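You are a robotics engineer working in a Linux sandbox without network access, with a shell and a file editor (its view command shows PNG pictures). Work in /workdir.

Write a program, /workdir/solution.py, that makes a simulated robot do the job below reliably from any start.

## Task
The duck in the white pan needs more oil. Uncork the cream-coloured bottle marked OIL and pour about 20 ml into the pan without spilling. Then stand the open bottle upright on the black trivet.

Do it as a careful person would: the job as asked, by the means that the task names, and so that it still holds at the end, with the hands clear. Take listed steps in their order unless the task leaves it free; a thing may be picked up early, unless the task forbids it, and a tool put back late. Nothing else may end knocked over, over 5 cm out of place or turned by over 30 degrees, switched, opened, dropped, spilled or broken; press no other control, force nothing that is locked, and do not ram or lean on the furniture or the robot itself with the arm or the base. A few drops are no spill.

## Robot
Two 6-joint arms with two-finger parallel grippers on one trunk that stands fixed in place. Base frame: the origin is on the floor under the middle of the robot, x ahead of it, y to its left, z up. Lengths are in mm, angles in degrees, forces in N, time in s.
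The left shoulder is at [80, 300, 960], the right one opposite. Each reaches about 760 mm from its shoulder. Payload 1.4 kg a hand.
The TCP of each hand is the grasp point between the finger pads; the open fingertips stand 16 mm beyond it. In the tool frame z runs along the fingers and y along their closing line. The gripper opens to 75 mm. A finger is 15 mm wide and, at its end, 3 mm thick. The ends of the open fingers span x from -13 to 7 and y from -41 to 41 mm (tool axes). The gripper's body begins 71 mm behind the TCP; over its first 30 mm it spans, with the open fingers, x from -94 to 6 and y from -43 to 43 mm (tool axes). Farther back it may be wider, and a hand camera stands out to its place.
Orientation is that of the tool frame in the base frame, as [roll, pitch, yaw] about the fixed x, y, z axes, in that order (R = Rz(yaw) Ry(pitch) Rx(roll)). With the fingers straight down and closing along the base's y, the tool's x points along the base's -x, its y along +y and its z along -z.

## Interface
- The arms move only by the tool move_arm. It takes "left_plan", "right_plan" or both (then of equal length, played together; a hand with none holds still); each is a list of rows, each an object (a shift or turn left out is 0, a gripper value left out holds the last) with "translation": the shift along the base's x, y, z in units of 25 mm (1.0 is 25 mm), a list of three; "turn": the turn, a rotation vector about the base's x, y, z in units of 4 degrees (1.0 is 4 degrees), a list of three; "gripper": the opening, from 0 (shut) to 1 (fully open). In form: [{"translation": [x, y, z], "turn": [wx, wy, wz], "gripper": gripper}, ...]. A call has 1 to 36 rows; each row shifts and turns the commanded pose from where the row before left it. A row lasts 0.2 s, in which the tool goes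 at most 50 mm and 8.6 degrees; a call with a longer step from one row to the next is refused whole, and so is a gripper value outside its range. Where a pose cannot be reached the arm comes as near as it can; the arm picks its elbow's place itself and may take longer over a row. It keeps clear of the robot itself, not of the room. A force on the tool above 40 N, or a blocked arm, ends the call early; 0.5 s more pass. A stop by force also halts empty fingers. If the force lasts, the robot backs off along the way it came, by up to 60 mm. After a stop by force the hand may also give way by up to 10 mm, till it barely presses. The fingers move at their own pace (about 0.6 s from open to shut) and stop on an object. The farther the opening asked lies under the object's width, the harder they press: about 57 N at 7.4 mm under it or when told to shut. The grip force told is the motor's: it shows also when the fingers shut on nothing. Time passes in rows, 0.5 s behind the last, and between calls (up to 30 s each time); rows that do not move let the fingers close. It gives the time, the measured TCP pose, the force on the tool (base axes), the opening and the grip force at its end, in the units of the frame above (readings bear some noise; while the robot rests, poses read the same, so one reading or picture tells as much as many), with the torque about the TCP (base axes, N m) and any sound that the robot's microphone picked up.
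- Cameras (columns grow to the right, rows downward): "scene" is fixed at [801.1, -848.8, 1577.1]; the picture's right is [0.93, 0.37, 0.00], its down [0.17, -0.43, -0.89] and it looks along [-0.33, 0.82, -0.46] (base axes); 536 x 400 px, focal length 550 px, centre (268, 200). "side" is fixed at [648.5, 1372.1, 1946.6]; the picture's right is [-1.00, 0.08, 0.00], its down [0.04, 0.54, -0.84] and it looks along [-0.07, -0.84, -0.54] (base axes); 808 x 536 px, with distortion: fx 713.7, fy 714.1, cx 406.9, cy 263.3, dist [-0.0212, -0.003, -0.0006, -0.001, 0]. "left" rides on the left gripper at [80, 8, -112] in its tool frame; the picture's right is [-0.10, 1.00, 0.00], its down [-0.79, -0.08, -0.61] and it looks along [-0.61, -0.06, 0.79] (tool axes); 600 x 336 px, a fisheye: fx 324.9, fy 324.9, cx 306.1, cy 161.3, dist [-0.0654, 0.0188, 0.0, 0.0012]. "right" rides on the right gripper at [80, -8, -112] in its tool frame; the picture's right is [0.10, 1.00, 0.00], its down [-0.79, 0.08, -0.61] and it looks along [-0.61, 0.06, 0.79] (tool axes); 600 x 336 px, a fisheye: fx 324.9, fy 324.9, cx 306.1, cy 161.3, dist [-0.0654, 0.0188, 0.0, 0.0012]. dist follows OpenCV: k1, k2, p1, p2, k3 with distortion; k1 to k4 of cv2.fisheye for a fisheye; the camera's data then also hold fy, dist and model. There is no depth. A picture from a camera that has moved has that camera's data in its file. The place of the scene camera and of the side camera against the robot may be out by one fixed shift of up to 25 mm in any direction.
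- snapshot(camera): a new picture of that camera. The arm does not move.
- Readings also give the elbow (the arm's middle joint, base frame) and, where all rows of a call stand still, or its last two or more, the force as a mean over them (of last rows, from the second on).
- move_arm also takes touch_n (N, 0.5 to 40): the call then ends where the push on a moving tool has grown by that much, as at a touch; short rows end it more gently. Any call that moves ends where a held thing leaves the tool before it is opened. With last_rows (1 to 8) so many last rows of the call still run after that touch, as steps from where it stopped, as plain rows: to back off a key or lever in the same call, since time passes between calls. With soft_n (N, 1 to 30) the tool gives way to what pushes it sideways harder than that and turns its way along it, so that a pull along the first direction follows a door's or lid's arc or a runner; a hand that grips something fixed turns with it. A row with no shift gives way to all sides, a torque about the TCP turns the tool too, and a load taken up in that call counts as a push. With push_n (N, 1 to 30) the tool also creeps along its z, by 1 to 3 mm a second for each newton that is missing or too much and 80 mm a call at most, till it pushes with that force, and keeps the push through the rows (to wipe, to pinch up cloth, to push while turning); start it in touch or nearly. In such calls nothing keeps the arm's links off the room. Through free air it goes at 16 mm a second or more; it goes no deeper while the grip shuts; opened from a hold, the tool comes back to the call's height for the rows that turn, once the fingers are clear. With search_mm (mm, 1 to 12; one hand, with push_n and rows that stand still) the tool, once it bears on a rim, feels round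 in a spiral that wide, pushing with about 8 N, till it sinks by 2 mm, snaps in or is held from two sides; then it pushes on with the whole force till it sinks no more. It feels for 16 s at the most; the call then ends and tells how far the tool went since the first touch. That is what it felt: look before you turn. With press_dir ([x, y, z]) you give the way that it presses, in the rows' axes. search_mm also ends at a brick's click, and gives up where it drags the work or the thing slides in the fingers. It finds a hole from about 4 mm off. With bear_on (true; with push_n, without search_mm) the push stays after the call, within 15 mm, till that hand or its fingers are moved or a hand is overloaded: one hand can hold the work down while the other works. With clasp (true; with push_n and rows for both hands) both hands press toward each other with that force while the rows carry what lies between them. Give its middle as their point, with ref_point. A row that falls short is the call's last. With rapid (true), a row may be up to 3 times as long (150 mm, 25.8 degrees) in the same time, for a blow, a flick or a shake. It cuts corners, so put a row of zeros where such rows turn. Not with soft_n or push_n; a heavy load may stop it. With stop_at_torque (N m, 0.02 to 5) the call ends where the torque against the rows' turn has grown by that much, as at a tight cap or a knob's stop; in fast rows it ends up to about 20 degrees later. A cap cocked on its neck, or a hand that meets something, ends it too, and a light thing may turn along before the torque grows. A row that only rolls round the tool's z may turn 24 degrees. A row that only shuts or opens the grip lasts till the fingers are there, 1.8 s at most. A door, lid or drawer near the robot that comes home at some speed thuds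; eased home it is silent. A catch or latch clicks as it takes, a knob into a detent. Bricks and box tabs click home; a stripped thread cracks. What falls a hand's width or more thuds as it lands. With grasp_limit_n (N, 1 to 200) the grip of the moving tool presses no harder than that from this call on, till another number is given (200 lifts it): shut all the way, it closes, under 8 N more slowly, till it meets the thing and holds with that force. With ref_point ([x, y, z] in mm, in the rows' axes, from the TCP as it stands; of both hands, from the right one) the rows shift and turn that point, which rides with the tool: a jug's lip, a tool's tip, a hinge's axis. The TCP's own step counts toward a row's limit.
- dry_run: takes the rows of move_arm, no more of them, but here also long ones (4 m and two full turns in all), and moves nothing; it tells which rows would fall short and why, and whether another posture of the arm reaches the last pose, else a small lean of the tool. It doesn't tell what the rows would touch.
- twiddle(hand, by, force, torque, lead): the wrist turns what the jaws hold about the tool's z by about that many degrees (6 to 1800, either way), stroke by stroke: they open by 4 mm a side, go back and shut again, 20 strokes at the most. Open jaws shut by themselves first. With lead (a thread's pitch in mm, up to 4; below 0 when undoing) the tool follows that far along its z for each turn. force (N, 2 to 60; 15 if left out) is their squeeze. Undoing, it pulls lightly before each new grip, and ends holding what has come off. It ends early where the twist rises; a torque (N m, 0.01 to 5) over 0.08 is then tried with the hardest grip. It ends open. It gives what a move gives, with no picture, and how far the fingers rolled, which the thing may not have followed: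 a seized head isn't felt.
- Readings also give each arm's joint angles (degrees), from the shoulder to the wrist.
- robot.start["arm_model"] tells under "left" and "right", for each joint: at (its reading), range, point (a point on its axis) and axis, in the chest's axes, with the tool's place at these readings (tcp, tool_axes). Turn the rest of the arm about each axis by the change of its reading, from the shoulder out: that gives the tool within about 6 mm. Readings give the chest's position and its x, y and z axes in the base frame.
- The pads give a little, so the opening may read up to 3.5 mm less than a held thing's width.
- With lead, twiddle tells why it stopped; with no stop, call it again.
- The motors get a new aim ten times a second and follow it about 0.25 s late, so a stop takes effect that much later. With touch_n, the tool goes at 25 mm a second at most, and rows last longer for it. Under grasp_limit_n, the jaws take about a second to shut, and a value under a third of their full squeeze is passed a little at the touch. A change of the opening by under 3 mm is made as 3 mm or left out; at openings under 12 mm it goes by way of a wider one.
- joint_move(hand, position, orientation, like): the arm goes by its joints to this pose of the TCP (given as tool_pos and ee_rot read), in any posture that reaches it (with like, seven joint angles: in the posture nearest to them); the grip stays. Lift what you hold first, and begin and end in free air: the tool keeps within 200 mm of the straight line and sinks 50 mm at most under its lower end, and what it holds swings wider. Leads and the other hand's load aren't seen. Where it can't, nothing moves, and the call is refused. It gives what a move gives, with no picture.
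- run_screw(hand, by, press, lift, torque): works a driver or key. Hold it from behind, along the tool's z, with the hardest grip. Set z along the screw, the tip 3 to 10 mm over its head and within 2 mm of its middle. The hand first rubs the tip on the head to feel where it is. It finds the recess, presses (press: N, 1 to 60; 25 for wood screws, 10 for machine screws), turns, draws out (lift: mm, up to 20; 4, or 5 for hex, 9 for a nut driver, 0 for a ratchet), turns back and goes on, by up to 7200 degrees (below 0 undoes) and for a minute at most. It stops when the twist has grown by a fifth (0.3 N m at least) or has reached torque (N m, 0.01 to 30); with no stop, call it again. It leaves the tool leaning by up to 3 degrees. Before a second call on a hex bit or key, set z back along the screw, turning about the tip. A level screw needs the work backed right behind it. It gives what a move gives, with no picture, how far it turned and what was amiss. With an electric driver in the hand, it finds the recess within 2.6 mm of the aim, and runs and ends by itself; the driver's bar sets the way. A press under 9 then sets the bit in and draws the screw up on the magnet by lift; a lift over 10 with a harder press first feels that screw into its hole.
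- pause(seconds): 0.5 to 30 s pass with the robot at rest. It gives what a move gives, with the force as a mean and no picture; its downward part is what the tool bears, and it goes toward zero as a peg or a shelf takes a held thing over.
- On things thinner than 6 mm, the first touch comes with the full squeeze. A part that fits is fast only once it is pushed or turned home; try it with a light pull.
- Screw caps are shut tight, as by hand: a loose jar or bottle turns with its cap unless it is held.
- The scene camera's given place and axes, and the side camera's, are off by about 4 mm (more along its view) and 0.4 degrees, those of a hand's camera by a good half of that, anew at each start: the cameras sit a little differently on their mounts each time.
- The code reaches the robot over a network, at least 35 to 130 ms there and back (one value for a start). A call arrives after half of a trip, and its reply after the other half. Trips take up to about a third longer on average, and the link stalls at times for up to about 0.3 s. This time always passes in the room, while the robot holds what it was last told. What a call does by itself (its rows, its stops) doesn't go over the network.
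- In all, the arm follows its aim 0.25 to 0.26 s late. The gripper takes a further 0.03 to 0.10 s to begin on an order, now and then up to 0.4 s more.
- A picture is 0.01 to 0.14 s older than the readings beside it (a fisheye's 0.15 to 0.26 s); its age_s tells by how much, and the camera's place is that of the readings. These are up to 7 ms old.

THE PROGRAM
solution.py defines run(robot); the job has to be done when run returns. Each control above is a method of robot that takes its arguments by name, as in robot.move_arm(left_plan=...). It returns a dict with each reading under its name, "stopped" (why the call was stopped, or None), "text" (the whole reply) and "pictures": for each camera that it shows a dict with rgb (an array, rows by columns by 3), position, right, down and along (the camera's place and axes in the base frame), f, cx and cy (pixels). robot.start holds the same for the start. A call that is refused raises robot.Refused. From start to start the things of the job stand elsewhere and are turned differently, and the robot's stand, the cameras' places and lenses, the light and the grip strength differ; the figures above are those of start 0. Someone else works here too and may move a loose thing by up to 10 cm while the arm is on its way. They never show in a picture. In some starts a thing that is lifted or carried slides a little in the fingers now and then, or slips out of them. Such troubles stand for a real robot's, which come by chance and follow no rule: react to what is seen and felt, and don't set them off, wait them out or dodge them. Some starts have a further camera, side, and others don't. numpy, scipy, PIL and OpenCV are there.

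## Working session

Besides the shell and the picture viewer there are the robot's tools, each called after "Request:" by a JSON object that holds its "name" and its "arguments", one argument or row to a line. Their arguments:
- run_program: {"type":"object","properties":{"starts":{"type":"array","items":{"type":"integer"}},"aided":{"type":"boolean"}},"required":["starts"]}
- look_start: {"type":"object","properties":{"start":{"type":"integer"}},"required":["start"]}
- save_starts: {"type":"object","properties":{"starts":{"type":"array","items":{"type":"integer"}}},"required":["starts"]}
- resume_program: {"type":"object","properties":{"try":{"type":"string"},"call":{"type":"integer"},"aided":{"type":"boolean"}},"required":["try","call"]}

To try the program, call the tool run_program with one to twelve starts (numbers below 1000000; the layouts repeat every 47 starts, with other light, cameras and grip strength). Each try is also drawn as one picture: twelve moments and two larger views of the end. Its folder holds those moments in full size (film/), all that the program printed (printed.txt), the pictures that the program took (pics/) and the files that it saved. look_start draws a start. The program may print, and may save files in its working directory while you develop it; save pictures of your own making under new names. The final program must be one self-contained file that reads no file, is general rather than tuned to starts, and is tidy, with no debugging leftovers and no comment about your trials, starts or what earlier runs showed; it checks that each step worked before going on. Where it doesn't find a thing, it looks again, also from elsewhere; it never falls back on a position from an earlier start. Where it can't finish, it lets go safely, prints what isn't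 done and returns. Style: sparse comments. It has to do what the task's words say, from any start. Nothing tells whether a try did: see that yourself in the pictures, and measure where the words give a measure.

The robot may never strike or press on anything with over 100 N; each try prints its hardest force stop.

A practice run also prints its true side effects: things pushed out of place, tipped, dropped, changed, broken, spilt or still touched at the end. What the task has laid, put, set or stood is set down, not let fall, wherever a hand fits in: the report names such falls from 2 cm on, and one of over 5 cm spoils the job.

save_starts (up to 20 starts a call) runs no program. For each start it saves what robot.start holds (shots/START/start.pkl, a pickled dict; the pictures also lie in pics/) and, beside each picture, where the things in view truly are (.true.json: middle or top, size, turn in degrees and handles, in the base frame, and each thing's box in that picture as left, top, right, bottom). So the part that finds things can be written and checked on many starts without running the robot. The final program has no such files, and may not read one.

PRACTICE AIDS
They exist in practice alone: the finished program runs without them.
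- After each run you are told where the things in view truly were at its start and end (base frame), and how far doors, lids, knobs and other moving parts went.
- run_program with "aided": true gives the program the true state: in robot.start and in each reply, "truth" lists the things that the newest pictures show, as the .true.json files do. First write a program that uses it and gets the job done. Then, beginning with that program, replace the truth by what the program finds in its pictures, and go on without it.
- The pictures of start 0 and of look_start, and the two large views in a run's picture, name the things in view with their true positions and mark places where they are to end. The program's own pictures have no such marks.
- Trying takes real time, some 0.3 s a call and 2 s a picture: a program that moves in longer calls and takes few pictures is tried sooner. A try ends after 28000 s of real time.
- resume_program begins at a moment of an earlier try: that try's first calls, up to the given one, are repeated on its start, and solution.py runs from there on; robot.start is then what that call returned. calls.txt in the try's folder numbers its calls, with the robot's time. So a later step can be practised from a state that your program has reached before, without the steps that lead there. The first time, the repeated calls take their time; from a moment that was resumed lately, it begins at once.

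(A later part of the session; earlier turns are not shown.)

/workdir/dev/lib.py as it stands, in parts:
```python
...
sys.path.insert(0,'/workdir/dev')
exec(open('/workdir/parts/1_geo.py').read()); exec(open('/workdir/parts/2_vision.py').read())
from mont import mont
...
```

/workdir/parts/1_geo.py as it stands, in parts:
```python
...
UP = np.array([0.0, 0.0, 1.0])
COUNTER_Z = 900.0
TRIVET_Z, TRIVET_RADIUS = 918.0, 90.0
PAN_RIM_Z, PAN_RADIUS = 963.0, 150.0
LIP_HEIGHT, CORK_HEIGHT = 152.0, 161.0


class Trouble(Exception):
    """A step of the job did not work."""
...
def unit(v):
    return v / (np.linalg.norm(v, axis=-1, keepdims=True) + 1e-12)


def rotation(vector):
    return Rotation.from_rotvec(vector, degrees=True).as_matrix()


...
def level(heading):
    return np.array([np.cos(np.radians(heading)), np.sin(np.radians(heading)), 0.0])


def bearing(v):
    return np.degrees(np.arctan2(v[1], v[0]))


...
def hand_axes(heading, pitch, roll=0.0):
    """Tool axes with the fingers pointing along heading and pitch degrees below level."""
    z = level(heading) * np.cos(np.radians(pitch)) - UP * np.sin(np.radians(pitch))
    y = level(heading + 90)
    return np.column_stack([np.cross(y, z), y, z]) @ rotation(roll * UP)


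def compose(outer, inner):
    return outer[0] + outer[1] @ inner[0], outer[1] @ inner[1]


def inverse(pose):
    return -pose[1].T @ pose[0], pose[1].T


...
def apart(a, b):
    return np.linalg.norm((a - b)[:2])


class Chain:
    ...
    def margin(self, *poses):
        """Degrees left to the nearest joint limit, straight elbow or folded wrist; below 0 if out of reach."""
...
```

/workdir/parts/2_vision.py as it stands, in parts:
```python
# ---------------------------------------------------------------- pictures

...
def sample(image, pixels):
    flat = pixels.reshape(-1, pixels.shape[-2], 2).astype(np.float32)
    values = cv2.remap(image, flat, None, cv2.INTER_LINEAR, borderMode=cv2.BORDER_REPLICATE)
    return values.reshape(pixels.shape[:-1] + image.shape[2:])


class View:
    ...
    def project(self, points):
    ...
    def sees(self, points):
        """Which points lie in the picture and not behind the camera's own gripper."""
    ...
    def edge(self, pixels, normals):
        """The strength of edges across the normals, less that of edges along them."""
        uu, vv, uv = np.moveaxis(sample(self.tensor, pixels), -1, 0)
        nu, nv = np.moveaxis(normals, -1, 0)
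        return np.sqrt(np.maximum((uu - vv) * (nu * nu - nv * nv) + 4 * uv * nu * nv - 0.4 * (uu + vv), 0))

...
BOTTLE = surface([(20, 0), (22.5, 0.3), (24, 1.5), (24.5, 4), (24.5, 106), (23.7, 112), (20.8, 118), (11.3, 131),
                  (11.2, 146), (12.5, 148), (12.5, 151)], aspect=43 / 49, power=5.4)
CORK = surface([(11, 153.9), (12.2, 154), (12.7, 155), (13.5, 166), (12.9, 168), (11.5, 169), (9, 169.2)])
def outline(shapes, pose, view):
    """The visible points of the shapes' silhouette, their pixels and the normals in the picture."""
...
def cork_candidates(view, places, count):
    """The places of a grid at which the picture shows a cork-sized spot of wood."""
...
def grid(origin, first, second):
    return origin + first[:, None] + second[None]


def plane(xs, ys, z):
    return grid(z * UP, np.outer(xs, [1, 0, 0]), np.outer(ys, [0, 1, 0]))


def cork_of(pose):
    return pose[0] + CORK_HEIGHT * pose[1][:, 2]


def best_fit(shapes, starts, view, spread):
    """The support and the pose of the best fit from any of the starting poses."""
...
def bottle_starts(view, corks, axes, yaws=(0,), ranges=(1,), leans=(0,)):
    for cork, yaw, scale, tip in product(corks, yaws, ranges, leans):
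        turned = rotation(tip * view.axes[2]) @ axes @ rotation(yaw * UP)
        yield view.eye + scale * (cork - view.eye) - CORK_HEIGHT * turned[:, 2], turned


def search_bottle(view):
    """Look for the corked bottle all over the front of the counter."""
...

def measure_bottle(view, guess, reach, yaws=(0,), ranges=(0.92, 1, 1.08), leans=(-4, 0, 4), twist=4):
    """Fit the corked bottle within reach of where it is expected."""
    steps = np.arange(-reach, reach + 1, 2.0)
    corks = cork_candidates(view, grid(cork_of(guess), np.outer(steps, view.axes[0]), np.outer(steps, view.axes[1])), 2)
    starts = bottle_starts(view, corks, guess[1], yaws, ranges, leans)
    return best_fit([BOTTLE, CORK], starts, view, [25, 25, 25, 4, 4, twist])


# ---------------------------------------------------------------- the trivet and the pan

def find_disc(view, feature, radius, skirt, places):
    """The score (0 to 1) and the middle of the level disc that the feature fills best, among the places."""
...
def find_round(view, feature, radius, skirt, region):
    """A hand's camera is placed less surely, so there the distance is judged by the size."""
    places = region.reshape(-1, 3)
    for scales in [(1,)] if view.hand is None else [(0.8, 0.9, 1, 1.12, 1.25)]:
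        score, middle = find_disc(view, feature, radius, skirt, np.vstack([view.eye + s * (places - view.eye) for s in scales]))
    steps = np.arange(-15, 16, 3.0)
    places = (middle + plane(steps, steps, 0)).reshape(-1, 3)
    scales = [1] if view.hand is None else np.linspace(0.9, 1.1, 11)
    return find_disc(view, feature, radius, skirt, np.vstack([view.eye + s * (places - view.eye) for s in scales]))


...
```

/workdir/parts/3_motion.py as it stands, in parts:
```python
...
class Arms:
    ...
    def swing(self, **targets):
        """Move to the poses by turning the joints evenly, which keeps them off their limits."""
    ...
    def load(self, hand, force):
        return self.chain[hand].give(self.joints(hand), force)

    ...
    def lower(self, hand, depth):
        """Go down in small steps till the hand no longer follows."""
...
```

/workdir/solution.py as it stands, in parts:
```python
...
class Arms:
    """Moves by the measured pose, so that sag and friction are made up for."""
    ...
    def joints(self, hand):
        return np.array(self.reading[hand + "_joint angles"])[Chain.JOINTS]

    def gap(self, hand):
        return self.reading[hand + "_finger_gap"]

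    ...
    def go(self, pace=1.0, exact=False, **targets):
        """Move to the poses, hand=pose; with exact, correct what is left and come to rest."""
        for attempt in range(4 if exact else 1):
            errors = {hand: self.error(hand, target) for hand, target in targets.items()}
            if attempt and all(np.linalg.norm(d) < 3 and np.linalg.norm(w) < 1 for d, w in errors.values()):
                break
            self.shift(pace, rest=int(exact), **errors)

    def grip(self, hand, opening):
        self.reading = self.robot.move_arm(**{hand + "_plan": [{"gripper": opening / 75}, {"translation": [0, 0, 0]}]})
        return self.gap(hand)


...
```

```bash
cd /workdir; python - <<'E'
s=open('parts/2_vision.py').read()
a=s.index('def measure_bottle'); b=s.index('# ---------------------------------------------------------------- the trivet')
s=s[:a]+'''def across(view, reach):
    steps = np.arange(-reach, reach + 1, 2.0)
    return grid(0, np.outer(steps, view.axes[0]), np.outer(steps, view.axes[1]))


def measure_corked(view, guess, reach, leans=(-4, 0, 4), twist=4):
    """Fit the corked bottle within reach of where it is expected."""
    corks = cork_candidates(view, cork_of(guess) + across(view, reach), 2)
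    starts = bottle_starts(view, corks, guess[1], (0,), (0.87, 0.95, 1.04, 1.14), leans)
    return best_fit([BOTTLE, CORK], starts, view, [25, 25, 25, 4, 4, twist])


def measure_outline(view, shapes, guess, reach, spread, ranges=(1,), leans=(0,)):
    """Fit shapes within reach of where they are expected, by their edges alone."""
    shifts, starts = across(view, reach), []
    for start in bottle_starts(view, [cork_of(guess)], guess[1], (0,), ranges, leans):
        points, _, normals = outline(shapes, start, view)
        if len(points) > 20:
            strength = view.edge(view.project(points[::3] + shifts[..., None, :]), normals[::3])
            score = (strength / (strength + 0.03)).mean(-1)
            peaks = score == maximum_filter(score, 5)
            starts += [(start[0] + shift, start[1]) for shift in shifts[peaks][np.argsort(-score[peaks])[:2]]]
    return best_fit(shapes, starts, view, spread)


def measure_held(view, guess):
    """The bottle in the hand whose camera took the picture; it may have slid or swivelled between the pads."""
    starts = [compose(view.hand, compose((np.zeros(3), rotation([0, swivel, 0])), compose(guess, (slide * UP, np.eye(3)))))
              for slide in range(-20, 11, 5) for swivel in (-10, 0, 10)]
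    score, pose = best_fit([BOTTLE], starts, view, [4, 4, 8, 4, 4, 2])
    return score, compose(inverse(view.hand), pose) if pose else guess


'''+s[b:]
s=s.replace('''    for scales in [(1,)] if view.hand is None else [(0.8, 0.9, 1, 1.12, 1.25)]:
        score, middle = find_disc(view, feature, radius, skirt, np.vstack([view.eye + s * (places - view.eye) for s in scales]))
''','''    scales = [1] if view.hand is None else [0.8, 0.9, 1, 1.12, 1.25]
    score, middle = find_disc(view, feature, radius, skirt, np.vstack([view.eye + s * (places - view.eye) for s in scales]))
''')
s+='''def clutter(view, spot):
    """How much edge the counter shows round a spot."""
    steps = np.arange(-50, 51, 2.0)
    points = (spot + plane(steps, steps, 0)).reshape(-1, 3)
    points = points[view.sees(points)]
    if len(points) < 0.4 * len(steps) ** 2:
        return np.inf
    return np.sqrt(np.percentile(sample(view.tensor, view.project(points))[:, :2].sum(-1), 99))


# ---------------------------------------------------------------- the oil

def change(first, second):
    """How far each pixel lies outside the range of its neighbours in the other picture."""
    kernel = np.ones((3, 3), np.uint8)
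    outside = [np.maximum(a - cv2.dilate(b, kernel), cv2.erode(b, kernel) - a) for a, b in ((first, second), (second, first))]
    return cv2.blur(np.maximum(np.maximum(*outside), 0).max(-1), (3, 3))


'''
open('parts/2_vision.py','w').write(s)
s=open('parts/1_geo.py').read()
s=s.replace("LIP_HEIGHT, CORK_HEIGHT = 152.0, 161.0\n","""LIP_HEIGHT, CORK_HEIGHT = 152.0, 161.0  # over the bottle's foot
BOTTLE_WEIGHT = 3.0  # N
GRIP_HEIGHT, GRIP_PITCH = 99.0, 10.0  # leaves the lip in view of the hand's camera and the stream clear of the fingers
PINCH_PITCH = 48.0
""")
open('parts/1_geo.py','w').write(s)
E
cat > parts/4_job.py <<'E'
# ---------------------------------------------------------------- the job

FORWARD = level(0)


class Job:
    """The right hand holds the bottle; the left draws the cork and lends its camera."""

    def __init__(self, robot):
        self.arms = Arms(robot)
        self.cameras = [name for name in robot.start["pictures"] if name not in self.arms.chain]
        self.held = None  # the bottle's pose in the right hand
        self.trivet = self.pan = None

    def vantage(self, hand, place, back, height=1110):
        """A pose from which the hand's camera looks down on a place."""
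        chain = self.arms.chain[hand]
        outward = 1 if hand == "right" else -1
        headings = bearing(place - chain.shoulder) + outward * np.array([0, 15, 30, 45])
        poses = [(place * [1, 1, 0] - back * level(heading) + height * UP, hand_axes(heading, pitch))
                 for pitch in (58, 54, 50, 44) for heading in headings]
        return next((pose for pose in poses if chain.margin(pose) > 9), poses[-4])

    def survey(self):
        views = [self.arms.look(name) for name in self.cameras]
        trivets = [place for score, place in map(find_trivet, views) if score > 0.6]
        pans = [place for score, place in map(find_pan, views) if score > 0.7]
        self.trivet = np.mean(trivets, 0) if trivets else None
        self.pan = np.mean(pans, 0) if pans else None
        return [pose[0] for score, pose in sorted(map(search_bottle, views), key=lambda found: -found[0]) if score > 0.3]

    def raise_hands(self):
        low = {hand: self.arms.pose(hand) for hand in self.arms.chain if self.arms.pose(hand)[0][2] < 1000}
        if low:
            self.arms.go(**{hand: (place * [1, 1, 0] + 1030 * UP, axes) for hand, (place, axes) in low.items()})

    # ------------------------------------------------------------ taking the bottle

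    def find_bottle(self):
        arms = self.arms
        for place, height in [(place, 1110) for place in self.survey()] + [(np.array([470, y, 0]), 1160) for y in (-150, 50, -350)]:
            for _ in range(3):
                arms.swing(right=self.vantage("right", place, 150, height))
                score, bottle = search_bottle(arms.look("right"))
                if score < 0.4:
                    break
                if apart(bottle[0], place) < 50 and height == 1110:
                    return bottle
                place, height = bottle[0], 1110
        raise Trouble("the bottle was not found")

    @staticmethod
    def approach(bottle, side):
        """Poses of the right hand: over, before and at the bottle, and the grasp."""
        stance = bottle[0], bottle[1] @ rotation(side * UP)
        return [compose(stance, (height * UP - back * FORWARD, hand_axes(0, pitch)))
                for back, height, pitch in ((90, 205, 40), (60, 158, 30), (25, 122, 16), (0, GRIP_HEIGHT, GRIP_PITCH))]

    def take_bottle(self):
        arms = self.arms
        for _ in range(4):
            bottle = self.find_bottle()
            bottle = bottle[0], rotation(bearing(bottle[1][:, 0]) * UP)
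            side = max((0, 90, 180, 270), key=lambda side: self.ease(bottle, side))
            arms.go(right=self.approach(bottle, side)[0])
            bottle = self.line_up(bottle, side)
            if bottle and self.grasp(bottle, side):
                return
        raise Trouble("the bottle could not be taken")

    def ease(self, bottle, side):
        poses = self.approach(bottle, side)
        if poses[-1][1][:, 2] @ unit(bottle[0] - self.arms.chain["right"].shoulder) < 0.3:
            return -100
        over_trivet = self.trivet is not None and apart(poses[-1][0] - 125 * poses[-1][1][:, 2], self.trivet) < TRIVET_RADIUS + 35
        return self.arms.chain["right"].margin(*poses) - 20 * over_trivet

    def line_up(self, bottle, side):
        """Look from close by till the bottle stands where it is expected."""
        for _ in range(3):
            self.arms.go(0.7, True, right=self.approach(bottle, side)[1])
            score, seen = measure_corked(self.arms.look("right"), bottle, 50)
            if score < 0.4:
                break
            if np.linalg.norm(cork_of(seen) - cork_of(bottle)) < 15:
                return seen
            bottle = seen
        self.arms.go(right=self.approach(bottle, side)[0])
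        return None

    def grasp(self, bottle, side):
        arms = self.arms
        over, before, near, grasp = self.approach(bottle, side)
        arms.go(0.6, True, right=near)
        arms.go(0.5, True, right=grasp)
        score, seen = measure_outline(arms.look("right"), [BOTTLE], bottle, 12, [6, 6, 6, 3, 3, 4])
        if score > 0.3 and 39 < arms.grip("right", 0) < 52:
            wide = arms.gap("right") > 45.7
            self.held = compose(inverse((GRIP_HEIGHT * UP, hand_axes(0, GRIP_PITCH))), (np.zeros(3), rotation(90 * wide * UP)))
            shift, turn = arms.load("right", BOTTLE_WEIGHT * UP)
            arms.shift(0.5, right=(shift + 90 * UP, turn))
            return True
        arms.grip("right", 75)
        for pose in (near, before, over):
            arms.go(0.6, right=pose)
        return False

    def check_hold(self):
        if self.arms.gap("right") < 35:
            self.held = None
            raise Trouble("the bottle has slipped out of the hand")
        score, held = measure_held(self.arms.look("right"), self.held)
        if score > 0.3:
            self.held = held

    def bottle(self):
        return compose(self.arms.pose("right"), self.held)

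    # ------------------------------------------------------------ the cork

    def uncork(self):
        arms = self.arms
        station = np.array([400.0, 0, 1180]), rotation(18 * level(177))
        arms.go(1, True, right=compose(station, ((GRIP_HEIGHT - CORK_HEIGHT) * UP, hand_axes(87, GRIP_PITCH))))
        for _ in range(3):
            self.check_hold()
            bottle = self.bottle()
            arms.swing(left=self.pinch(bottle, 150))
            for _ in range(3):
                arms.go(0.7, True, left=self.pinch(bottle, 80))
                score, seen = measure_corked(arms.look("left"), bottle, 60, (-7, 0, 7), 6)
                if score < 0.35:
                    continue
                moved, bottle = np.linalg.norm(cork_of(seen) - cork_of(bottle)), seen
                if moved < 12:
                    arms.go(0.4, True, left=self.pinch(bottle, 30))
                    arms.go(0.4, True, left=self.pinch(bottle, 0))
                    if 20 < arms.grip("left", 0) < 30 and self.pull(bottle[1][:, 2]):
                        return
                    arms.grip("left", 75)
                    arms.go(0.5, left=self.pinch(bottle, 80))
                    break
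        raise Trouble("the cork could not be drawn")

    @staticmethod
    def pinch(bottle, back):
        """The left hand's pose at the cork, or so far short of it."""
        stance = cork_of(bottle), Rotation.align_vectors([bottle[1][:, 2]], [UP])[0].as_matrix()
        return compose(stance, ((4 + back / 10) * UP - back * level(-70), hand_axes(-70, PINCH_PITCH)))

    def pull(self, axis):
        """Pull the hands apart harder and harder, in such a way that the soft wrists stay as they are."""
        arms = self.arms
        start = {hand: arms.pose(hand) for hand in arms.chain}
        step = {"left": arms.load("left", 1.5 * axis), "right": arms.load("right", -1.5 * self.bottle()[1][:, 2])}
        for count in range(1, 21):
            arms.shift(0.6, **step)
            parted = (arms.pose("left")[0] - start["left"][0] - arms.pose("right")[0] + start["right"][0]) @ axis
            if parted > 35 or arms.gap("left") < 18:
                break
        if parted > 35 and arms.gap("left") > 18:
            return True
        arms.shift(0.6, **{hand: (-count * shift, -count * turn) for hand, (shift, turn) in step.items()})
        return False

    def find_trivet(self):
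        """Look at the trivet with the left hand's camera, going elsewhere if it is not in view."""
        arms = self.arms
        known = [] if self.trivet is None else [self.trivet]
        for place in known + [np.array([450, y, 0]) for y in (150, 0, 300)]:
            for _ in range(2):
                pose = self.vantage("left", place + [0, 50, 0], 180)
                if np.linalg.norm(arms.pose("left")[0] - pose[0]) > 40:
                    arms.swing(left=pose)
                view = arms.look("left")
                score, seen = find_trivet(view)
                if score < 0.6:
                    break
                if apart(seen, place) < 60:
                    self.trivet = seen
                    return view
                place = seen
        raise Trouble("the trivet was not found")

    def put_cork_down(self):
        arms = self.arms
        arms.go(left=(arms.pose("left")[0] + [-20, 130, -20], hand_axes(-55, PINCH_PITCH)),
                right=(np.array([430.0, -130, 1110]), hand_axes(40, GRIP_PITCH)))
        view = self.find_trivet()
        spots = [self.trivet + [x, y, COUNTER_Z - TRIVET_Z] for y in (200, 240, 280) for x in (10, 40, 70)]
        spot = min(spots, key=lambda spot: max(clutter(view, spot), 0.03))
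        axes = hand_axes(bearing(spot - arms.chain["left"].shoulder), PINCH_PITCH)
        place = spot * [1, 1, 0] + (COUNTER_Z + 21) * UP
        arms.go(left=(place + 90 * UP, axes))
        arms.go(0.5, True, left=(place + 35 * UP, axes))
        arms.lower("left", 70)
        arms.grip("left", 60)
        arms.shift(0.5, left=(80 * UP - 30 * axes[:, 2], np.zeros(3)))
        arms.grip("left", 75)
        self.find_trivet()

    # ------------------------------------------------------------ pouring

    def pour(self):
        pass

    # ------------------------------------------------------------ the trivet

    def stand_on_trivet(self):
        arms = self.arms
        self.check_hold()
        self.find_trivet()
        shoulder = arms.chain["right"].shoulder
        heading = bearing(self.trivet - shoulder)
        wide = abs(self.held[1][1, 0]) > 0.7
        stance = self.trivet * [1, 1, 0] + TRIVET_Z * UP, rotation((heading + 90 * wide) * UP)
        place, axes = compose(stance, inverse(self.held))
        arms.go(right=(place + 100 * UP, axes))
        arms.go(0.6, True, right=(place + 35 * UP, axes))
        view = arms.look("left")
        score, trivet = find_trivet(view)
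        score, seen = measure_outline(view, [BOTTLE], self.bottle(), 50, [25, 25, 25, 4, 4, 6], (0.9, 1, 1.1), (-6, 0, 6))
        arms.lower("right", 70)
        arms.shift(right=arms.load("right", -0.4 * BOTTLE_WEIGHT * UP))
        bottle = self.bottle()
        arms.grip("right", 75)
        self.held = None
        over, before, near, _ = self.approach(bottle, -90 * wide)
        for pose in (near, before, over):
            arms.go(0.6, right=pose)
        view = arms.look("left")
        score, trivet = find_trivet(view)
        score, seen = measure_outline(view, [BOTTLE], bottle, 50, [25, 25, 25, 4, 4, 6], (0.9, 1, 1.1), (-6, 0, 6))


def run(robot):
    job = Job(robot)
    try:
        job.raise_hands()
        job.take_bottle()
        job.uncork()
        job.put_cork_down()
        job.pour()
        job.stand_on_trivet()
    except (Trouble, robot.Refused) as trouble:
        print("Not done:", trouble)
E
cat > dev/trace.py <<'E'


# ---- development only
import pickle, functools
np.set_printoptions(precision=1,suppress=True,linewidth=220)
DATA={}; STATE={'t':0,'truth':[]}
def LOG(*a):
    with open('log.txt','a') as f: print('%6.1f'%STATE['t'],*a,file=f)
def thing(T,name):
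    L=[t for t in T or [] if t['name']==name and 'centre' in t]
    return L[0] if L else None
def brief(x):
    if isinstance(x,View): return 'view%d'%x.n
    if isinstance(x,tuple) and len(x)==2 and getattr(x[1],'shape',0)==(3,3): return '<%s z%s h%.0f>'%(x[0],(x[1][:,2]*57.3)[:2],bearing(x[1][:,0]))
    if isinstance(x,(tuple,list)): return '('+' '.join(brief(y) for y in x[:4])+')'
    if isinstance(x,(float,np.floating)): return '%.3f'%x
    return str(x) if np.size(x)<7 else '..'
class Spy:
    def __init__(s,r): s.r=r; s.start=r.start; s.Refused=r.Refused
    def __getattr__(s,k):
        def f(**kw):
            x=getattr(s.r,k)(**kw); STATE['t']=x.get('t',STATE['t']); STATE['last']=x
            if x.get('truth'): STATE['truth']=x['truth']
            if k!='snapshot':
                extra=[l for l in x['text'].split('\n') if l and not l.startswith(('t:','left_','right_','chest','left joints','right joints','stops so far'))]
                if extra or x['stopped']: LOG('   !',x['stopped'],extra)
            return x
        return f
_look=Arms.look
def look(self,camera):
    v=_look(self,camera); v.n=len(DATA); x=STATE['last']
    DATA[v.n]=dict(pic=x['pictures'][camera],hand=v.hand,gap=v.gap,truth=x.get('truth'),camera=camera,t=STATE['t'],calls=[])
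    return v
Arms.look=look
def wrap_vision(name):
    f=globals()[name]
    def g(view,*a,**k):
        r=f(view,*a,**k); DATA[view.n]['calls'].append((name,[x for x in a if not isinstance(x,list) or len(x)>2],r))
        tr=thing(DATA[view.n]['truth'],{'find_trivet':'trivet','find_pan':'shallow casserole pan'}.get(name,'oil bottle'))
        LOG('  see',name,view.n,DATA[view.n]['camera'],brief(r),'' if not tr or name=='clutter' else 'true %s yaw %s tilt %s'%(tr['centre'],tr.get('yaw'),tr.get('tilt')))
        return r
    globals()[name]=g
for n in ('search_bottle','measure_corked','measure_outline','measure_held','find_trivet','find_pan','clutter'): wrap_vision(n)
_follow=Arms.follow
def follow(self,paths,pace,rest):
    try: _follow(self,paths,pace,rest)
    finally:
        for h in paths:
            p,R=self.pose(h); LOG('    ',h,p,'head %.0f pitch %.1f'%(bearing(R[:,2]),-np.degrees(np.arcsin(R[2,2]))),'gap',self.gap(h),'F',self.reading[h+'_contact_force'],'q',self.joints(h).round())
Arms.follow=follow
def wrap_job(cls,name):
    f=getattr(cls,name)
    def g(self,*a,**k):
        LOG('>',name,*map(brief,a)); r=f(self,*a,**k); LOG('<',name,brief(r)); return r
    setattr(cls,name,g)
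for n,f in list(vars(Job).items()):
    if callable(f) and not isinstance(f,staticmethod) and n not in ('__init__','vantage','ease','bottle','tilt'): wrap_job(Job,n)
for n in ('grip','lower'): wrap_job(Arms,n)
_run=run
def run(robot):
    try: _run(Spy(robot))
    finally: pickle.dump(DATA,open('data.pkl','wb'))
E
cat > build.sh <<'E'
#!/bin/bash
cd /workdir; cat parts/*.py "$@" > solution.py; python -c "exec(open('solution.py').read())"
E
chmod +x build.sh; ./build.sh dev/trace.py
```

```text
(no output)
```

Request:
{"name": "run_program", "arguments": {
  "starts": [0,2,9],
  "aided": true
}}

```text
start 0: the program ran to its end; ended at 48 s after 39 calls; force stops 0; side effects: oil is still touched; oil/cap is still touched; picture: runs/014_start0/film.png
truly, at the start (base frame, mm): oil bottle middle [420.0, -154.0, 976.0], turned 37.0 degrees; shallow casserole pan middle [770.0, -60.0, 934.0], turned -90.0 degrees; trivet top [430.0, 206.0, 918.0], turned -119.0 degrees; trivet middle [430.0, 206.0, 909.0], turned -119.0 degrees; cork stopper middle [420.0, -154.0, 1055.0], turned 37.0 degrees; hob power key middle [624.0, 60.0, 905.0], slid to -0.0 (shut 0.0, open 2.0); top drawer unit drawer middle [640.0, 400.0, 777.0], slid to 0.0 (shut 0.0, open 635.0); slotted turner middle [758.0, 267.0, 916.0], turned -2.0 degrees; steel mixing bowl middle [715.0, 450.0, 950.0], turned -90.0 degrees; minus key middle [624.0, 15.0, 905.0], slid to -0.0 (shut 0.0, open 2.0)
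truly, at the end (base frame, mm): oil bottle middle [394.0, -15.0, 1097.0], turned 86.0 degrees; shallow casserole pan middle [770.0, -60.0, 934.0], turned -90.0 degrees; trivet top [430.0, 206.0, 918.0], turned -119.0 degrees; cork stopper middle [393.0, 11.0, 1172.0], turned 88.0 degrees; trivet middle [430.0, 206.0, 909.0], turned -119.0 degrees; plus key middle [624.0, -25.0, 905.0], slid to -0.0 (shut 0.0, open 2.0); minus key middle [624.0, 15.0, 905.0], slid to -0.0 (shut 0.0, open 2.0); left zone key middle [624.0, -90.0, 905.0], slid to -0.0 (shut 0.0, open 2.0); hob power key middle [624.0, 60.0, 905.0], slid to -0.0 (shut 0.0, open 2.0); duck piece middle [668.0, 4.0, 924.0], turned -90.0 degrees; middle zone key middle [624.0, -145.0, 905.0], slid to -0.0 (shut 0.0, open 2.0); duck piece middle [665.0, -86.0, 921.0], turned -90.0 degrees; duck piece middle [685.0, -57.0, 919.0], turned -90.0 degrees; duck piece middle [691.0, 6.0, 920.0], turned -90.0 degrees; right zone key middle [624.0, -200.0, 905.0], slid to -0.0 (shut 0.0, open 2.0); duck piece middle [698.0, 43.0, 924.0], turned -90.0 degrees
truly, parts that move: hob power key slides from 0 (shut) to 2 (open) mm: -0 at the start, -0 to -0 on the way, -0 at the end; top drawer unit drawer slides from 0 (shut) to 635 (open) mm: 0 at the start, 0 to 0 on the way, 0 at the end; minus key slides from 0 (shut) to 2 (open) mm: -0 at the start, -0 to -0 on the way, -0 at the end; right zone key slides from 0 (shut) to 2 (open) mm: -0 at the start, -0 to -0 on the way, -0 at the end; middle zone key slides from 0 (shut) to 2 (open) mm: -0 at the start, -0 to -0 on the way, -0 at the end; left zone key slides from 0 (shut) to 2 (open) mm: -0 at the start, -0 to -0 on the way, -0 at the end; plus key slides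 from 0 (shut) to 2 (open) mm: -0 at the start, -0 to -0 on the way, -0 at the end
Not done: a move was stopped: stopped in row 2 (left hand): the arm was blocked; the commanded pose is now the measured one

start 2: the program ran to its end; ended at 51 s after 39 calls; force stops 0; side effects: oil is still touched; oil/cap is still touched; picture: runs/014_start2/film.png
truly, at the start (base frame, mm): oil bottle middle [441.0, -26.0, 976.0], turned 151.0 degrees; shallow casserole pan middle [770.0, -60.0, 934.0], turned -90.0 degrees; trivet top [417.0, 137.0, 918.0], turned 106.0 degrees; trivet middle [417.0, 137.0, 909.0], turned 106.0 degrees; cork stopper middle [441.0, -26.0, 1055.0], turned 151.0 degrees; hob power key middle [624.0, 60.0, 905.0], slid to -0.0 (shut 0.0, open 2.0); top drawer unit drawer middle [640.0, 400.0, 777.0], slid to 0.0 (shut 0.0, open 635.0); slotted turner middle [758.0, 267.0, 916.0], turned -2.0 degrees; steel mixing bowl middle [715.0, 450.0, 950.0], turned -90.0 degrees; minus key middle [624.0, 15.0, 905.0], slid to -0.0 (shut 0.0, open 2.0)
truly, at the end (base frame, mm): oil bottle middle [406.0, -18.0, 1094.0], turned 173.0 degrees; shallow casserole pan middle [770.0, -60.0, 934.0], turned -90.0 degrees; trivet top [417.0, 137.0, 918.0], turned 106.0 degrees; cork stopper middle [411.0, 5.0, 1169.0], turned 175.0 degrees; trivet middle [417.0, 137.0, 909.0], turned 106.0 degrees; plus key middle [624.0, -25.0, 905.0], slid to -0.0 (shut 0.0, open 2.0); minus key middle [624.0, 15.0, 905.0], slid to -0.0 (shut 0.0, open 2.0); left zone key middle [624.0, -90.0, 905.0], slid to -0.0 (shut 0.0, open 2.0); hob power key middle [624.0, 60.0, 905.0], slid to -0.0 (shut 0.0, open 2.0); duck piece middle [668.0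, 4.0, 924.0], turned -90.0 degrees; middle zone key middle [624.0, -145.0, 905.0], slid to -0.0 (shut 0.0, open 2.0); duck piece middle [665.0, -86.0, 921.0], turned -90.0 degrees; duck piece middle [685.0, -57.0, 919.0], turned -90.0 degrees; duck piece middle [691.0, 6.0, 920.0], turned -90.0 degrees; right zone key middle [624.0, -200.0, 905.0], slid to -0.0 (shut 0.0, open 2.0); duck piece middle [698.0, 43.0, 924.0], turned -90.0 degrees
truly, parts that move: hob power key slides from 0 (shut) to 2 (open) mm: -0 at the start, -0 to -0 on the way, -0 at the end; top drawer unit drawer slides from 0 (shut) to 635 (open) mm: 0 at the start, 0 to 0 on the way, 0 at the end; minus key slides from 0 (shut) to 2 (open) mm: -0 at the start, -0 to -0 on the way, -0 at the end; left zone key slides from 0 (shut) to 2 (open) mm: -0 at the start, -0 to -0 on the way, -0 at the end; middle zone key slides from 0 (shut) to 2 (open) mm: -0 at the start, -0 to -0 on the way, -0 at the end; plus key slides from 0 (shut) to 2 (open) mm: -0 at the start, -0 to -0 on the way, -0 at the end; right zone key slides from 0 (shut) to 2 (open) mm: -0 at the start, -0 to -0 on the way, -0 at the end
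Not done: a move was stopped: stopped in row 3 (left hand): the arm was blocked; the commanded pose is now the measured one

start 9: the program ran to its end; ended at 59 s after 45 calls; force stops 0; side effects: oil is still touched; oil/cap is still touched; picture: runs/014_start9/film.png
truly, at the start (base frame, mm): oil bottle middle [518.0, -304.0, 976.0], turned 63.0 degrees; shallow casserole pan middle [820.0, -210.0, 934.0], turned -90.0 degrees; trivet top [471.0, 93.0, 918.0], turned -118.0 degrees; trivet middle [471.0, 93.0, 909.0], turned -118.0 degrees; cork stopper middle [518.0, -304.0, 1055.0], turned 63.0 degrees; middle zone key middle [674.0, -295.0, 905.0], slid to -0.0 (shut 0.0, open 2.0); right zone key middle [674.0, -350.0, 905.0], slid to -0.0 (shut 0.0, open 2.0); left zone key middle [674.0, -240.0, 905.0], slid to -0.0 (shut 0.0, open 2.0); plus key middle [674.0, -175.0, 905.0], slid to -0.0 (shut 0.0, open 2.0); top drawer unit drawer middle [690.0, 250.0, 777.0], slid to 0.0 (shut 0.0, open 635.0); minus key middle [674.0, -135.0, 905.0], slid to -0.0 (shut 0.0, open 2.0); duck piece middle [715.0, -236.0, 921.0], turned -90.0 degrees; top pan drawer unit pan drawer middle [689.0, -450.0, 776.0], slid to 0.0 (shut 0.0, open 635.0); duck piece middle [730.0, -290.0, 921.0], turned -90.0 degrees; hob power key middle [674.0, -90.0, 905.0], slid to -0.0 (shut 0.0, open 2.0); duck piece middle [735.0, -207.0, 919.0], turned -90.0 degrees
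truly, at the end (base frame, mm): oil bottle middle [413.0, -27.0, 1084.0], turned 176.0 degrees; shallow casserole pan middle [820.0, -210.0, 934.0], turned -90.0 degrees; trivet top [471.0, 93.0, 918.0], turned -118.0 degrees; cork stopper middle [414.0, -3.0, 1159.0], turned 178.0 degrees; trivet middle [471.0, 93.0, 909.0], turned -118.0 degrees; hob power key middle [674.0, -90.0, 905.0], slid to -0.0 (shut 0.0, open 2.0); minus key middle [674.0, -135.0, 905.0], slid to -0.0 (shut 0.0, open 2.0); plus key middle [674.0, -175.0, 905.0], slid to -0.0 (shut 0.0, open 2.0); duck piece middle [718.0, -146.0, 924.0], turned -90.0 degrees; duck piece middle [748.0, -107.0, 924.0], turned -90.0 degrees; duck piece middle [741.0, -144.0, 920.0], turned -90.0 degrees; left zone key middle [674.0, -240.0, 905.0], slid to -0.0 (shut 0.0, open 2.0); duck piece middle [756.0, -134.0, 920.0], turned -90.0 degrees; duck piece middle [735.0, -207.0, 919.0], turned -90.0 degrees; duck piece middle [715.0, -236.0, 921.0], turned -90.0 degrees; duck piece middle [779.0, -98.0, 925.0], turned -90.0 degrees
truly, parts that move: middle zone key slides from 0 (shut) to 2 (open) mm: -0 at the start, -0 to -0 on the way, -0 at the end; right zone key slides from 0 (shut) to 2 (open) mm: -0 at the start, -0 to -0 on the way, -0 at the end; left zone key slides from 0 (shut) to 2 (open) mm: -0 at the start, -0 to -0 on the way, -0 at the end; plus key slides from 0 (shut) to 2 (open) mm: -0 at the start, -0 to -0 on the way, -0 at the end; top drawer unit drawer slides from 0 (shut) to 635 (open) mm: 0 at the start, 0 to 0 on the way, 0 at the end; minus key slides from 0 (shut) to 2 (open) mm: -0 at the start, -0 to -0 on the way, -0 at the end; top pan drawer unit pan drawer slides from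 0 (shut) to 635 (open) mm: 0 at the start, 0 to 0 on the way, 0 at the end; hob power key slides from 0 (shut) to 2 (open) mm: -0 at the start, -0 to -0 on the way, -0 at the end
Not done: a move was stopped: stopped in row 2 (left hand): the arm was blocked; the commanded pose is now the measured one
```

```bash
cd /workdir; cat runs/014_start0/log.txt | cut -c1-190; tail -22 runs/014_start2/log.txt | cut -c1-190
```

```text
   0.0 > raise_hands
   0.0 < raise_hands None
   0.0 > take_bottle
   0.0 > find_bottle
   0.0 > survey
   0.0   see find_trivet 0 scene (0.952 [440.3 190.7 918. ]) true [430.0, 206.0, 909.0] yaw -119.0 tilt 0
   0.0   see find_trivet 1 side (0.742 [445.3 228.8 918. ]) true [430.0, 206.0, 909.0] yaw -119.0 tilt 0
   0.0   see find_pan 0 scene (0.923 [774.1 -72.  963. ]) true [770.0, -60.0, 934.0] yaw -90.0 tilt 0
   0.0   see find_pan 1 side (0.886 [780.4 -40.1 963. ]) true [770.0, -60.0, 934.0] yaw -90.0 tilt 0
   0.0   see search_bottle 0 scene (0.697 <[ 428.  -159.5  897.8] z[ 0.1 -0.5] h33>) true [420.0, -154.0, 976.0] yaw 37.0 tilt 0
   0.0   see search_bottle 1 side (0.634 <[ 433.  -128.6  900.7] z[0.5 0.2] h40>) true [420.0, -154.0, 976.0] yaw 37.0 tilt 0
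   0.0 < survey ([ 428.  -159.5  897.8] [ 433.  -128.6  900.7])
   3.2      right [ 286.4 -212.9 1106.1] head 21 pitch 59.0 gap 75.0 F [-0.4, -0.9, -2.1] q [ 21. -18.  93.  75.  90.  -0.]
   3.2   see search_bottle 2 right (0.586 <[ 412.3 -167.7  885.8] z[4.6 2. ] h40>) true [420.0, -154.0, 976.0] yaw 37.0 tilt 0
   3.2 < find_bottle <[ 412.3 -167.7  885.8] z[4.6 2. ] h40>
   5.5      right [ 343.6 -225.9 1096.4] head 39 pitch 39.1 gap 75.0 F [1.2, 0.9, 4.2] q [  3. -23. 107.  51.  63. -25.]
   5.5 > line_up <[ 412.3 -167.7  885.8] z[0. 0.] h40> 0
   7.1      right [ 368.2 -207.6 1042.4] head 39 pitch 30.3 gap 75.0 F [2.4, 0.3, 1.2] q [  4. -26. 128.  24.  60. -20.]
   7.1   see measure_corked 3 right (0.660 <[ 420.6 -156.3  888.6] z[ 1.5 -1.1] h37>) true [420.0, -154.0, 976.0] yaw 37.0 tilt 0
   8.8      right [ 371.9 -194.1 1043.7] head 38 pitch 30.5 gap 75.0 F [-2.5, -0.5, -1.3] q [  8. -25. 127.  23.  64. -14.]
   9.8      right [ 377.9 -194.1 1047.7] head 38 pitch 30.4 gap 75.0 F [-2.0, 0.6, -2.7] q [  8. -24. 125.  23.  64. -14.]
   9.8   see measure_corked 4 right (0.751 <[ 420.  -160.3  888.8] z[ 2.1 -0.2] h36>) true [420.0, -154.0, 976.0] yaw 37.0 tilt 0
   9.8 < line_up <[ 420.  -160.3  888.8] z[ 2.1 -0.2] h36>
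   9.8 > grasp <[ 420.  -160.3  888.8] z[ 2.1 -0.2] h36> 0
  11.8      right [ 406.2 -176.7 1018.2] head 36 pitch 16.9 gap 75.0 F [0.2, -0.3, 1.0] q [  9. -22. 143. -12.  65.  -8.]
  12.8      right [ 404.1 -175.8 1011. ] head 36 pitch 17.5 gap 75.0 F [-1.5, 0.5, 2.3] q [  9. -22. 144. -12.  65.  -7.]
  14.4      right [ 425.3 -160.5  986.8] head 36 pitch 11.6 gap 75.0 F [0.9, -0.9, 3.0] q [ 11. -12. 149. -34.  66.  -4.]
  14.4   see measure_outline 5 right (0.543 <[ 421.3 -160.9  885.5] z[3.7 0.7] h38>) true [420.0, -154.0, 976.0] yaw 37.0 tilt 0
  14.4 > grip right 0
  15.9 < grip 42.600
  18.1      right [ 427.2 -159.3 1070. ] head 36 pitch 11.9 gap 42.6 F [-0.8, -0.9, -5.0] q [ 11. -20. 134. -11.  66.  -4.]
  18.1 < grasp True
  18.1 < take_bottle None
  18.1 > uncork
  21.0      right [ 401.5  -23.4 1136.2] head 87 pitch 25.1 gap 42.6 F [-5.2, -1.8, -6.1] q [ 23.  12.  73.  52.  36. -40.]
  22.2      right [ 399.6  -18.1 1124.9] head 88 pitch 27.6 gap 42.6 F [-2.5, -2.2, -4.2] q [ 25.  13.  72.  53.  38. -42.]
  23.2      right [ 400.1  -17.6 1118.5] head 87 pitch 28.2 gap 42.6 F [6.8, 0.3, 2.3] q [ 25.  13.  74.  52.  39. -41.]
  24.2      right [ 400.3  -18.1 1118.3] head 87 pitch 28.3 gap 42.6 F [3.3, 0.7, -1.5] q [ 25.  13.  74.  52.  39. -41.]
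  24.2 > check_hold
  24.2   see measure_held 6 right (0.282 <[94.6  0.6 -2.5] z[-57.3  -1.7] h31>) true [394.0, -15.0, 1099.0] yaw 87.0 tilt 19
  24.2 < check_hold None
  28.2      left [ 352.3  142.8 1147.5] head -76 pitch 31.7 gap 75.0 F [-0.6, 0.6, -2.5] q [  8.  -3.  81.  70.  38. -42.]
  30.1      left [ 371.9   77.1 1169.3] head -76 pitch 30.1 gap 75.0 F [-1.6, 0.8, -3.3] q [ 20.   3.  72.  61.  44. -29.]
  31.0      left [ 373.8   76.5 1166.9] head -75 pitch 30.7 gap 75.0 F [-2.4, 1.7, -1.7] q [ 20.   3.  72.  61.  45. -28.]
  31.0   see measure_corked 7 left (0.579 <[ 391.6  -55.1 1059.4] z[-3.2 24.6] h85>) true [394.0, -15.0, 1099.0] yaw 87.0 tilt 19
  32.9      left [ 358.3   84.3 1178.5] head -73 pitch 23.9 gap 75.0 F [4.0, -0.8, 3.5] q [ 18.  -6.  84.  50.  41. -24.]
  33.9      left [ 355.9   85.9 1181.5] head -74 pitch 22.8 gap 75.0 F [3.4, -0.6, 2.8] q [ 17.  -7.  85.  49.  40. -24.]
  33.9   see measure_corked 8 left (0.634 <[ 390.7  -52.7 1062.1] z[-3.7 24.5] h84>) true [394.0, -15.0, 1099.0] yaw 87.0 tilt 19
  36.0      left [ 367.    46.5 1204.7] head -73 pitch 21.8 gap 75.0 F [-3.6, 1.1, -5.6] q [ 24.  -2.  77.  46.  45. -18.]
  37.1      left [ 370.2   43.9 1200. ] head -73 pitch 22.6 gap 75.0 F [-2.4, 0.5, -3.1] q [ 24.  -1.  76.  47.  46. -18.]
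  38.8      left [ 380.4   18.4 1211.3] head -73 pitch 22.7 gap 75.0 F [-2.1, 1.9, -4.9] q [ 28.   5.  68.  48.  49. -17.]
  38.8 > grip left 0
  40.2 < grip 24.800
  40.2 > pull [-0.1  0.4  0.9]
  41.2      left [ 380.7   18.1 1211.1] head -73 pitch 23.0 gap 24.8 F [-5.1, 1.6, -4.4] q [ 28.   5.  68.  48.  50. -16.]
  41.2      right [ 399.7  -18.8 1117.7] head 87 pitch 28.4 gap 42.6 F [4.7, 0.5, 2.5] q [ 25.  13.  74.  52.  39. -41.]
  42.2      left [ 381.8   19.2 1211.9] head -73 pitch 23.0 gap 24.8 F [-1.4, 0.4, -3.2] q [ 28.   5.  67.  49.  50. -16.]
  42.2      right [ 400.6  -19.4 1117. ] head 87 pitch 28.3 gap 42.6 F [5.4, 2.1, 3.9] q [ 25.  12.  75.  52.  39. -41.]
  43.2      left [ 382.1   19.5 1212.3] head -72 pitch 23.1 gap 24.8 F [-1.9, -0.6, -4.3] q [ 28.   5.  67.  49.  50. -16.]
  43.2      right [ 399.8  -19.5 1116.7] head 87 pitch 28.5 gap 42.6 F [3.9, 0.9, 3.1] q [ 25.  12.  74.  52.  39. -41.]
  44.2      left [ 382.6   20.  1212.4] head -72 pitch 23.1 gap 24.8 F [0.9, -0.7, -1.9] q [ 28.   5.  67.  49.  50. -16.]
  44.2      right [ 400.6  -19.4 1115.9] head 87 pitch 28.6 gap 42.6 F [4.8, 1.3, 5.9] q [ 25.  13.  75.  52.  40. -41.]
  45.1      left [ 382.5   20.1 1212.7] head -72 pitch 23.1 gap 24.8 F [6.7, -2.2, 2.6] q [ 28.   5.  67.  49.  50. -16.]
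  45.1      right [ 400.9  -20.4 1115. ] head 86 pitch 28.8 gap 42.6 F [1.9, 1.3, 4.1] q [ 25.  12.  75.  52.  40. -41.]
  46.1      left [ 382.9   20.1 1212.5] head -72 pitch 23.1 gap 24.8 F [0.6, -1.9, -4.5] q [ 28.   5.  67.  49.  50. -16.]
  46.1      right [ 401.5  -20.5 1114.2] head 86 pitch 28.9 gap 42.6 F [3.7, 2.7, 7.8] q [ 25.  12.  75.  51.  40. -41.]
  47.6    ! stopped in row 2 (left hand): the arm was blocked; the commanded pose is now the measured one ['stopped in row 2 (left hand): the arm was blocked; the commanded pose is now the m
  47.6      left [ 382.5   20.  1209.4] head -72 pitch 23.5 gap 24.8 F [-2.0, 0.1, -1.6] q [ 28.   5.  67.  49.  50. -16.]
  47.6      right [ 400.8  -19.1 1115.5] head 86 pitch 28.4 gap 42.6 F [-0.6, 0.6, -1.6] q [ 25.  12.  75.  51.  40. -40.]
  38.2      right [ 401.3  -21.1 1116.4] head 87 pitch 29.1 gap 48.6 F [-0.4, -0.6, -0.5] q [ 25.  13.  74.  53.  40. -42.]
  39.4      left [ 402.8   10.7 1191.8] head -78 pitch 27.1 gap 24.6 F [5.0, -1.3, 2.6] q [ 26.  17.  53.  60.  46. -16.]
  39.4      right [ 401.8  -22.3 1115.9] head 86 pitch 29.2 gap 48.6 F [1.8, 2.0, 1.3] q [ 25.  13.  74.  53.  40. -42.]
  40.6      left [ 403.5   10.6 1192. ] head -78 pitch 27.2 gap 24.6 F [-1.3, -1.2, -0.8] q [ 26.  18.  52.  60.  46. -17.]
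  40.6      right [ 402.2  -22.2 1115.6] head 86 pitch 29.2 gap 48.6 F [-2.0, 0.6, 1.3] q [ 25.  13.  73.  53.  40. -42.]
  41.8      left [ 403.9   10.7 1192. ] head -78 pitch 27.2 gap 24.6 F [-3.4, -1.4, -3.8] q [ 26.  18.  52.  60.  46. -17.]
  41.8      right [ 402.6  -22.3 1115.1] head 86 pitch 29.4 gap 48.6 F [0.1, 1.4, 3.0] q [ 25.  13.  74.  53.  40. -42.]
  43.1      left [ 404.3   11.  1191.5] head -78 pitch 27.2 gap 24.6 F [4.4, -4.2, 0.1] q [ 26.  18.  52.  60.  46. -17.]
  43.1      right [ 403.3  -22.8 1112.9] head 86 pitch 29.5 gap 48.6 F [1.4, 1.9, 5.2] q [ 25.  13.  74.  53.  40. -42.]
  44.3      left [ 404.9   11.2 1190.6] head -78 pitch 27.3 gap 24.6 F [4.8, -3.7, -0.3] q [ 26.  17.  52.  60.  46. -16.]
  44.3      right [ 403.8  -22.4 1111.6] head 86 pitch 29.5 gap 48.6 F [-4.9, 0.7, 2.8] q [ 25.  13.  74.  53.  40. -42.]
  45.5      left [ 406.2   11.6 1190.1] head -78 pitch 27.3 gap 24.6 F [4.8, -4.2, -0.7] q [ 26.  17.  53.  60.  46. -16.]
  45.5      right [ 404.3  -22.2 1110.1] head 86 pitch 29.7 gap 48.6 F [-1.4, 1.8, 5.2] q [ 25.  14.  74.  53.  40. -42.]
  46.7      left [ 408.3   12.3 1189.8] head -77 pitch 27.3 gap 24.6 F [-6.3, -1.2, -12.2] q [ 26.  18.  53.  59.  46. -16.]
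  46.7      right [ 406.3  -21.4 1109.2] head 86 pitch 29.5 gap 48.6 F [2.5, 2.8, 11.2] q [ 25.  14.  74.  52.  40. -42.]
  47.9      left [ 410.5   12.8 1189.3] head -77 pitch 27.1 gap 24.6 F [-4.1, -3.2, -9.6] q [ 26.  17.  53.  58.  46. -16.]
  47.9      right [ 408.3  -21.1 1108. ] head 86 pitch 29.8 gap 48.6 F [0.6, 2.1, 9.4] q [ 25.  14.  74.  52.  40. -42.]
  49.1      left [ 411.3   13.4 1189.5] head -77 pitch 27.2 gap 24.6 F [-7.3, -1.4, -16.5] q [ 26.  18.  53.  59.  46. -16.]
  49.1      right [ 409.   -21.  1107.2] head 86 pitch 29.7 gap 48.6 F [-0.4, 2.5, 11.5] q [ 25.  14.  74.  52.  40. -41.]
  50.8    ! stopped in row 3 (left hand): the arm was blocked; the commanded pose is now the measured one ['stopped in row 3 (left hand): the arm was blocked; the commanded pose is now the m
  50.8      left [ 411.5   14.3 1184.7] head -77 pitch 28.2 gap 24.6 F [0.0, -0.5, -1.0] q [ 26.  18.  53.  59.  47. -16.]
  50.8      right [ 410.8  -17.1 1109.5] head 86 pitch 28.6 gap 48.6 F [-1.1, 1.0, -1.0] q [ 25.  14.  74.  51.  40. -41.]
```

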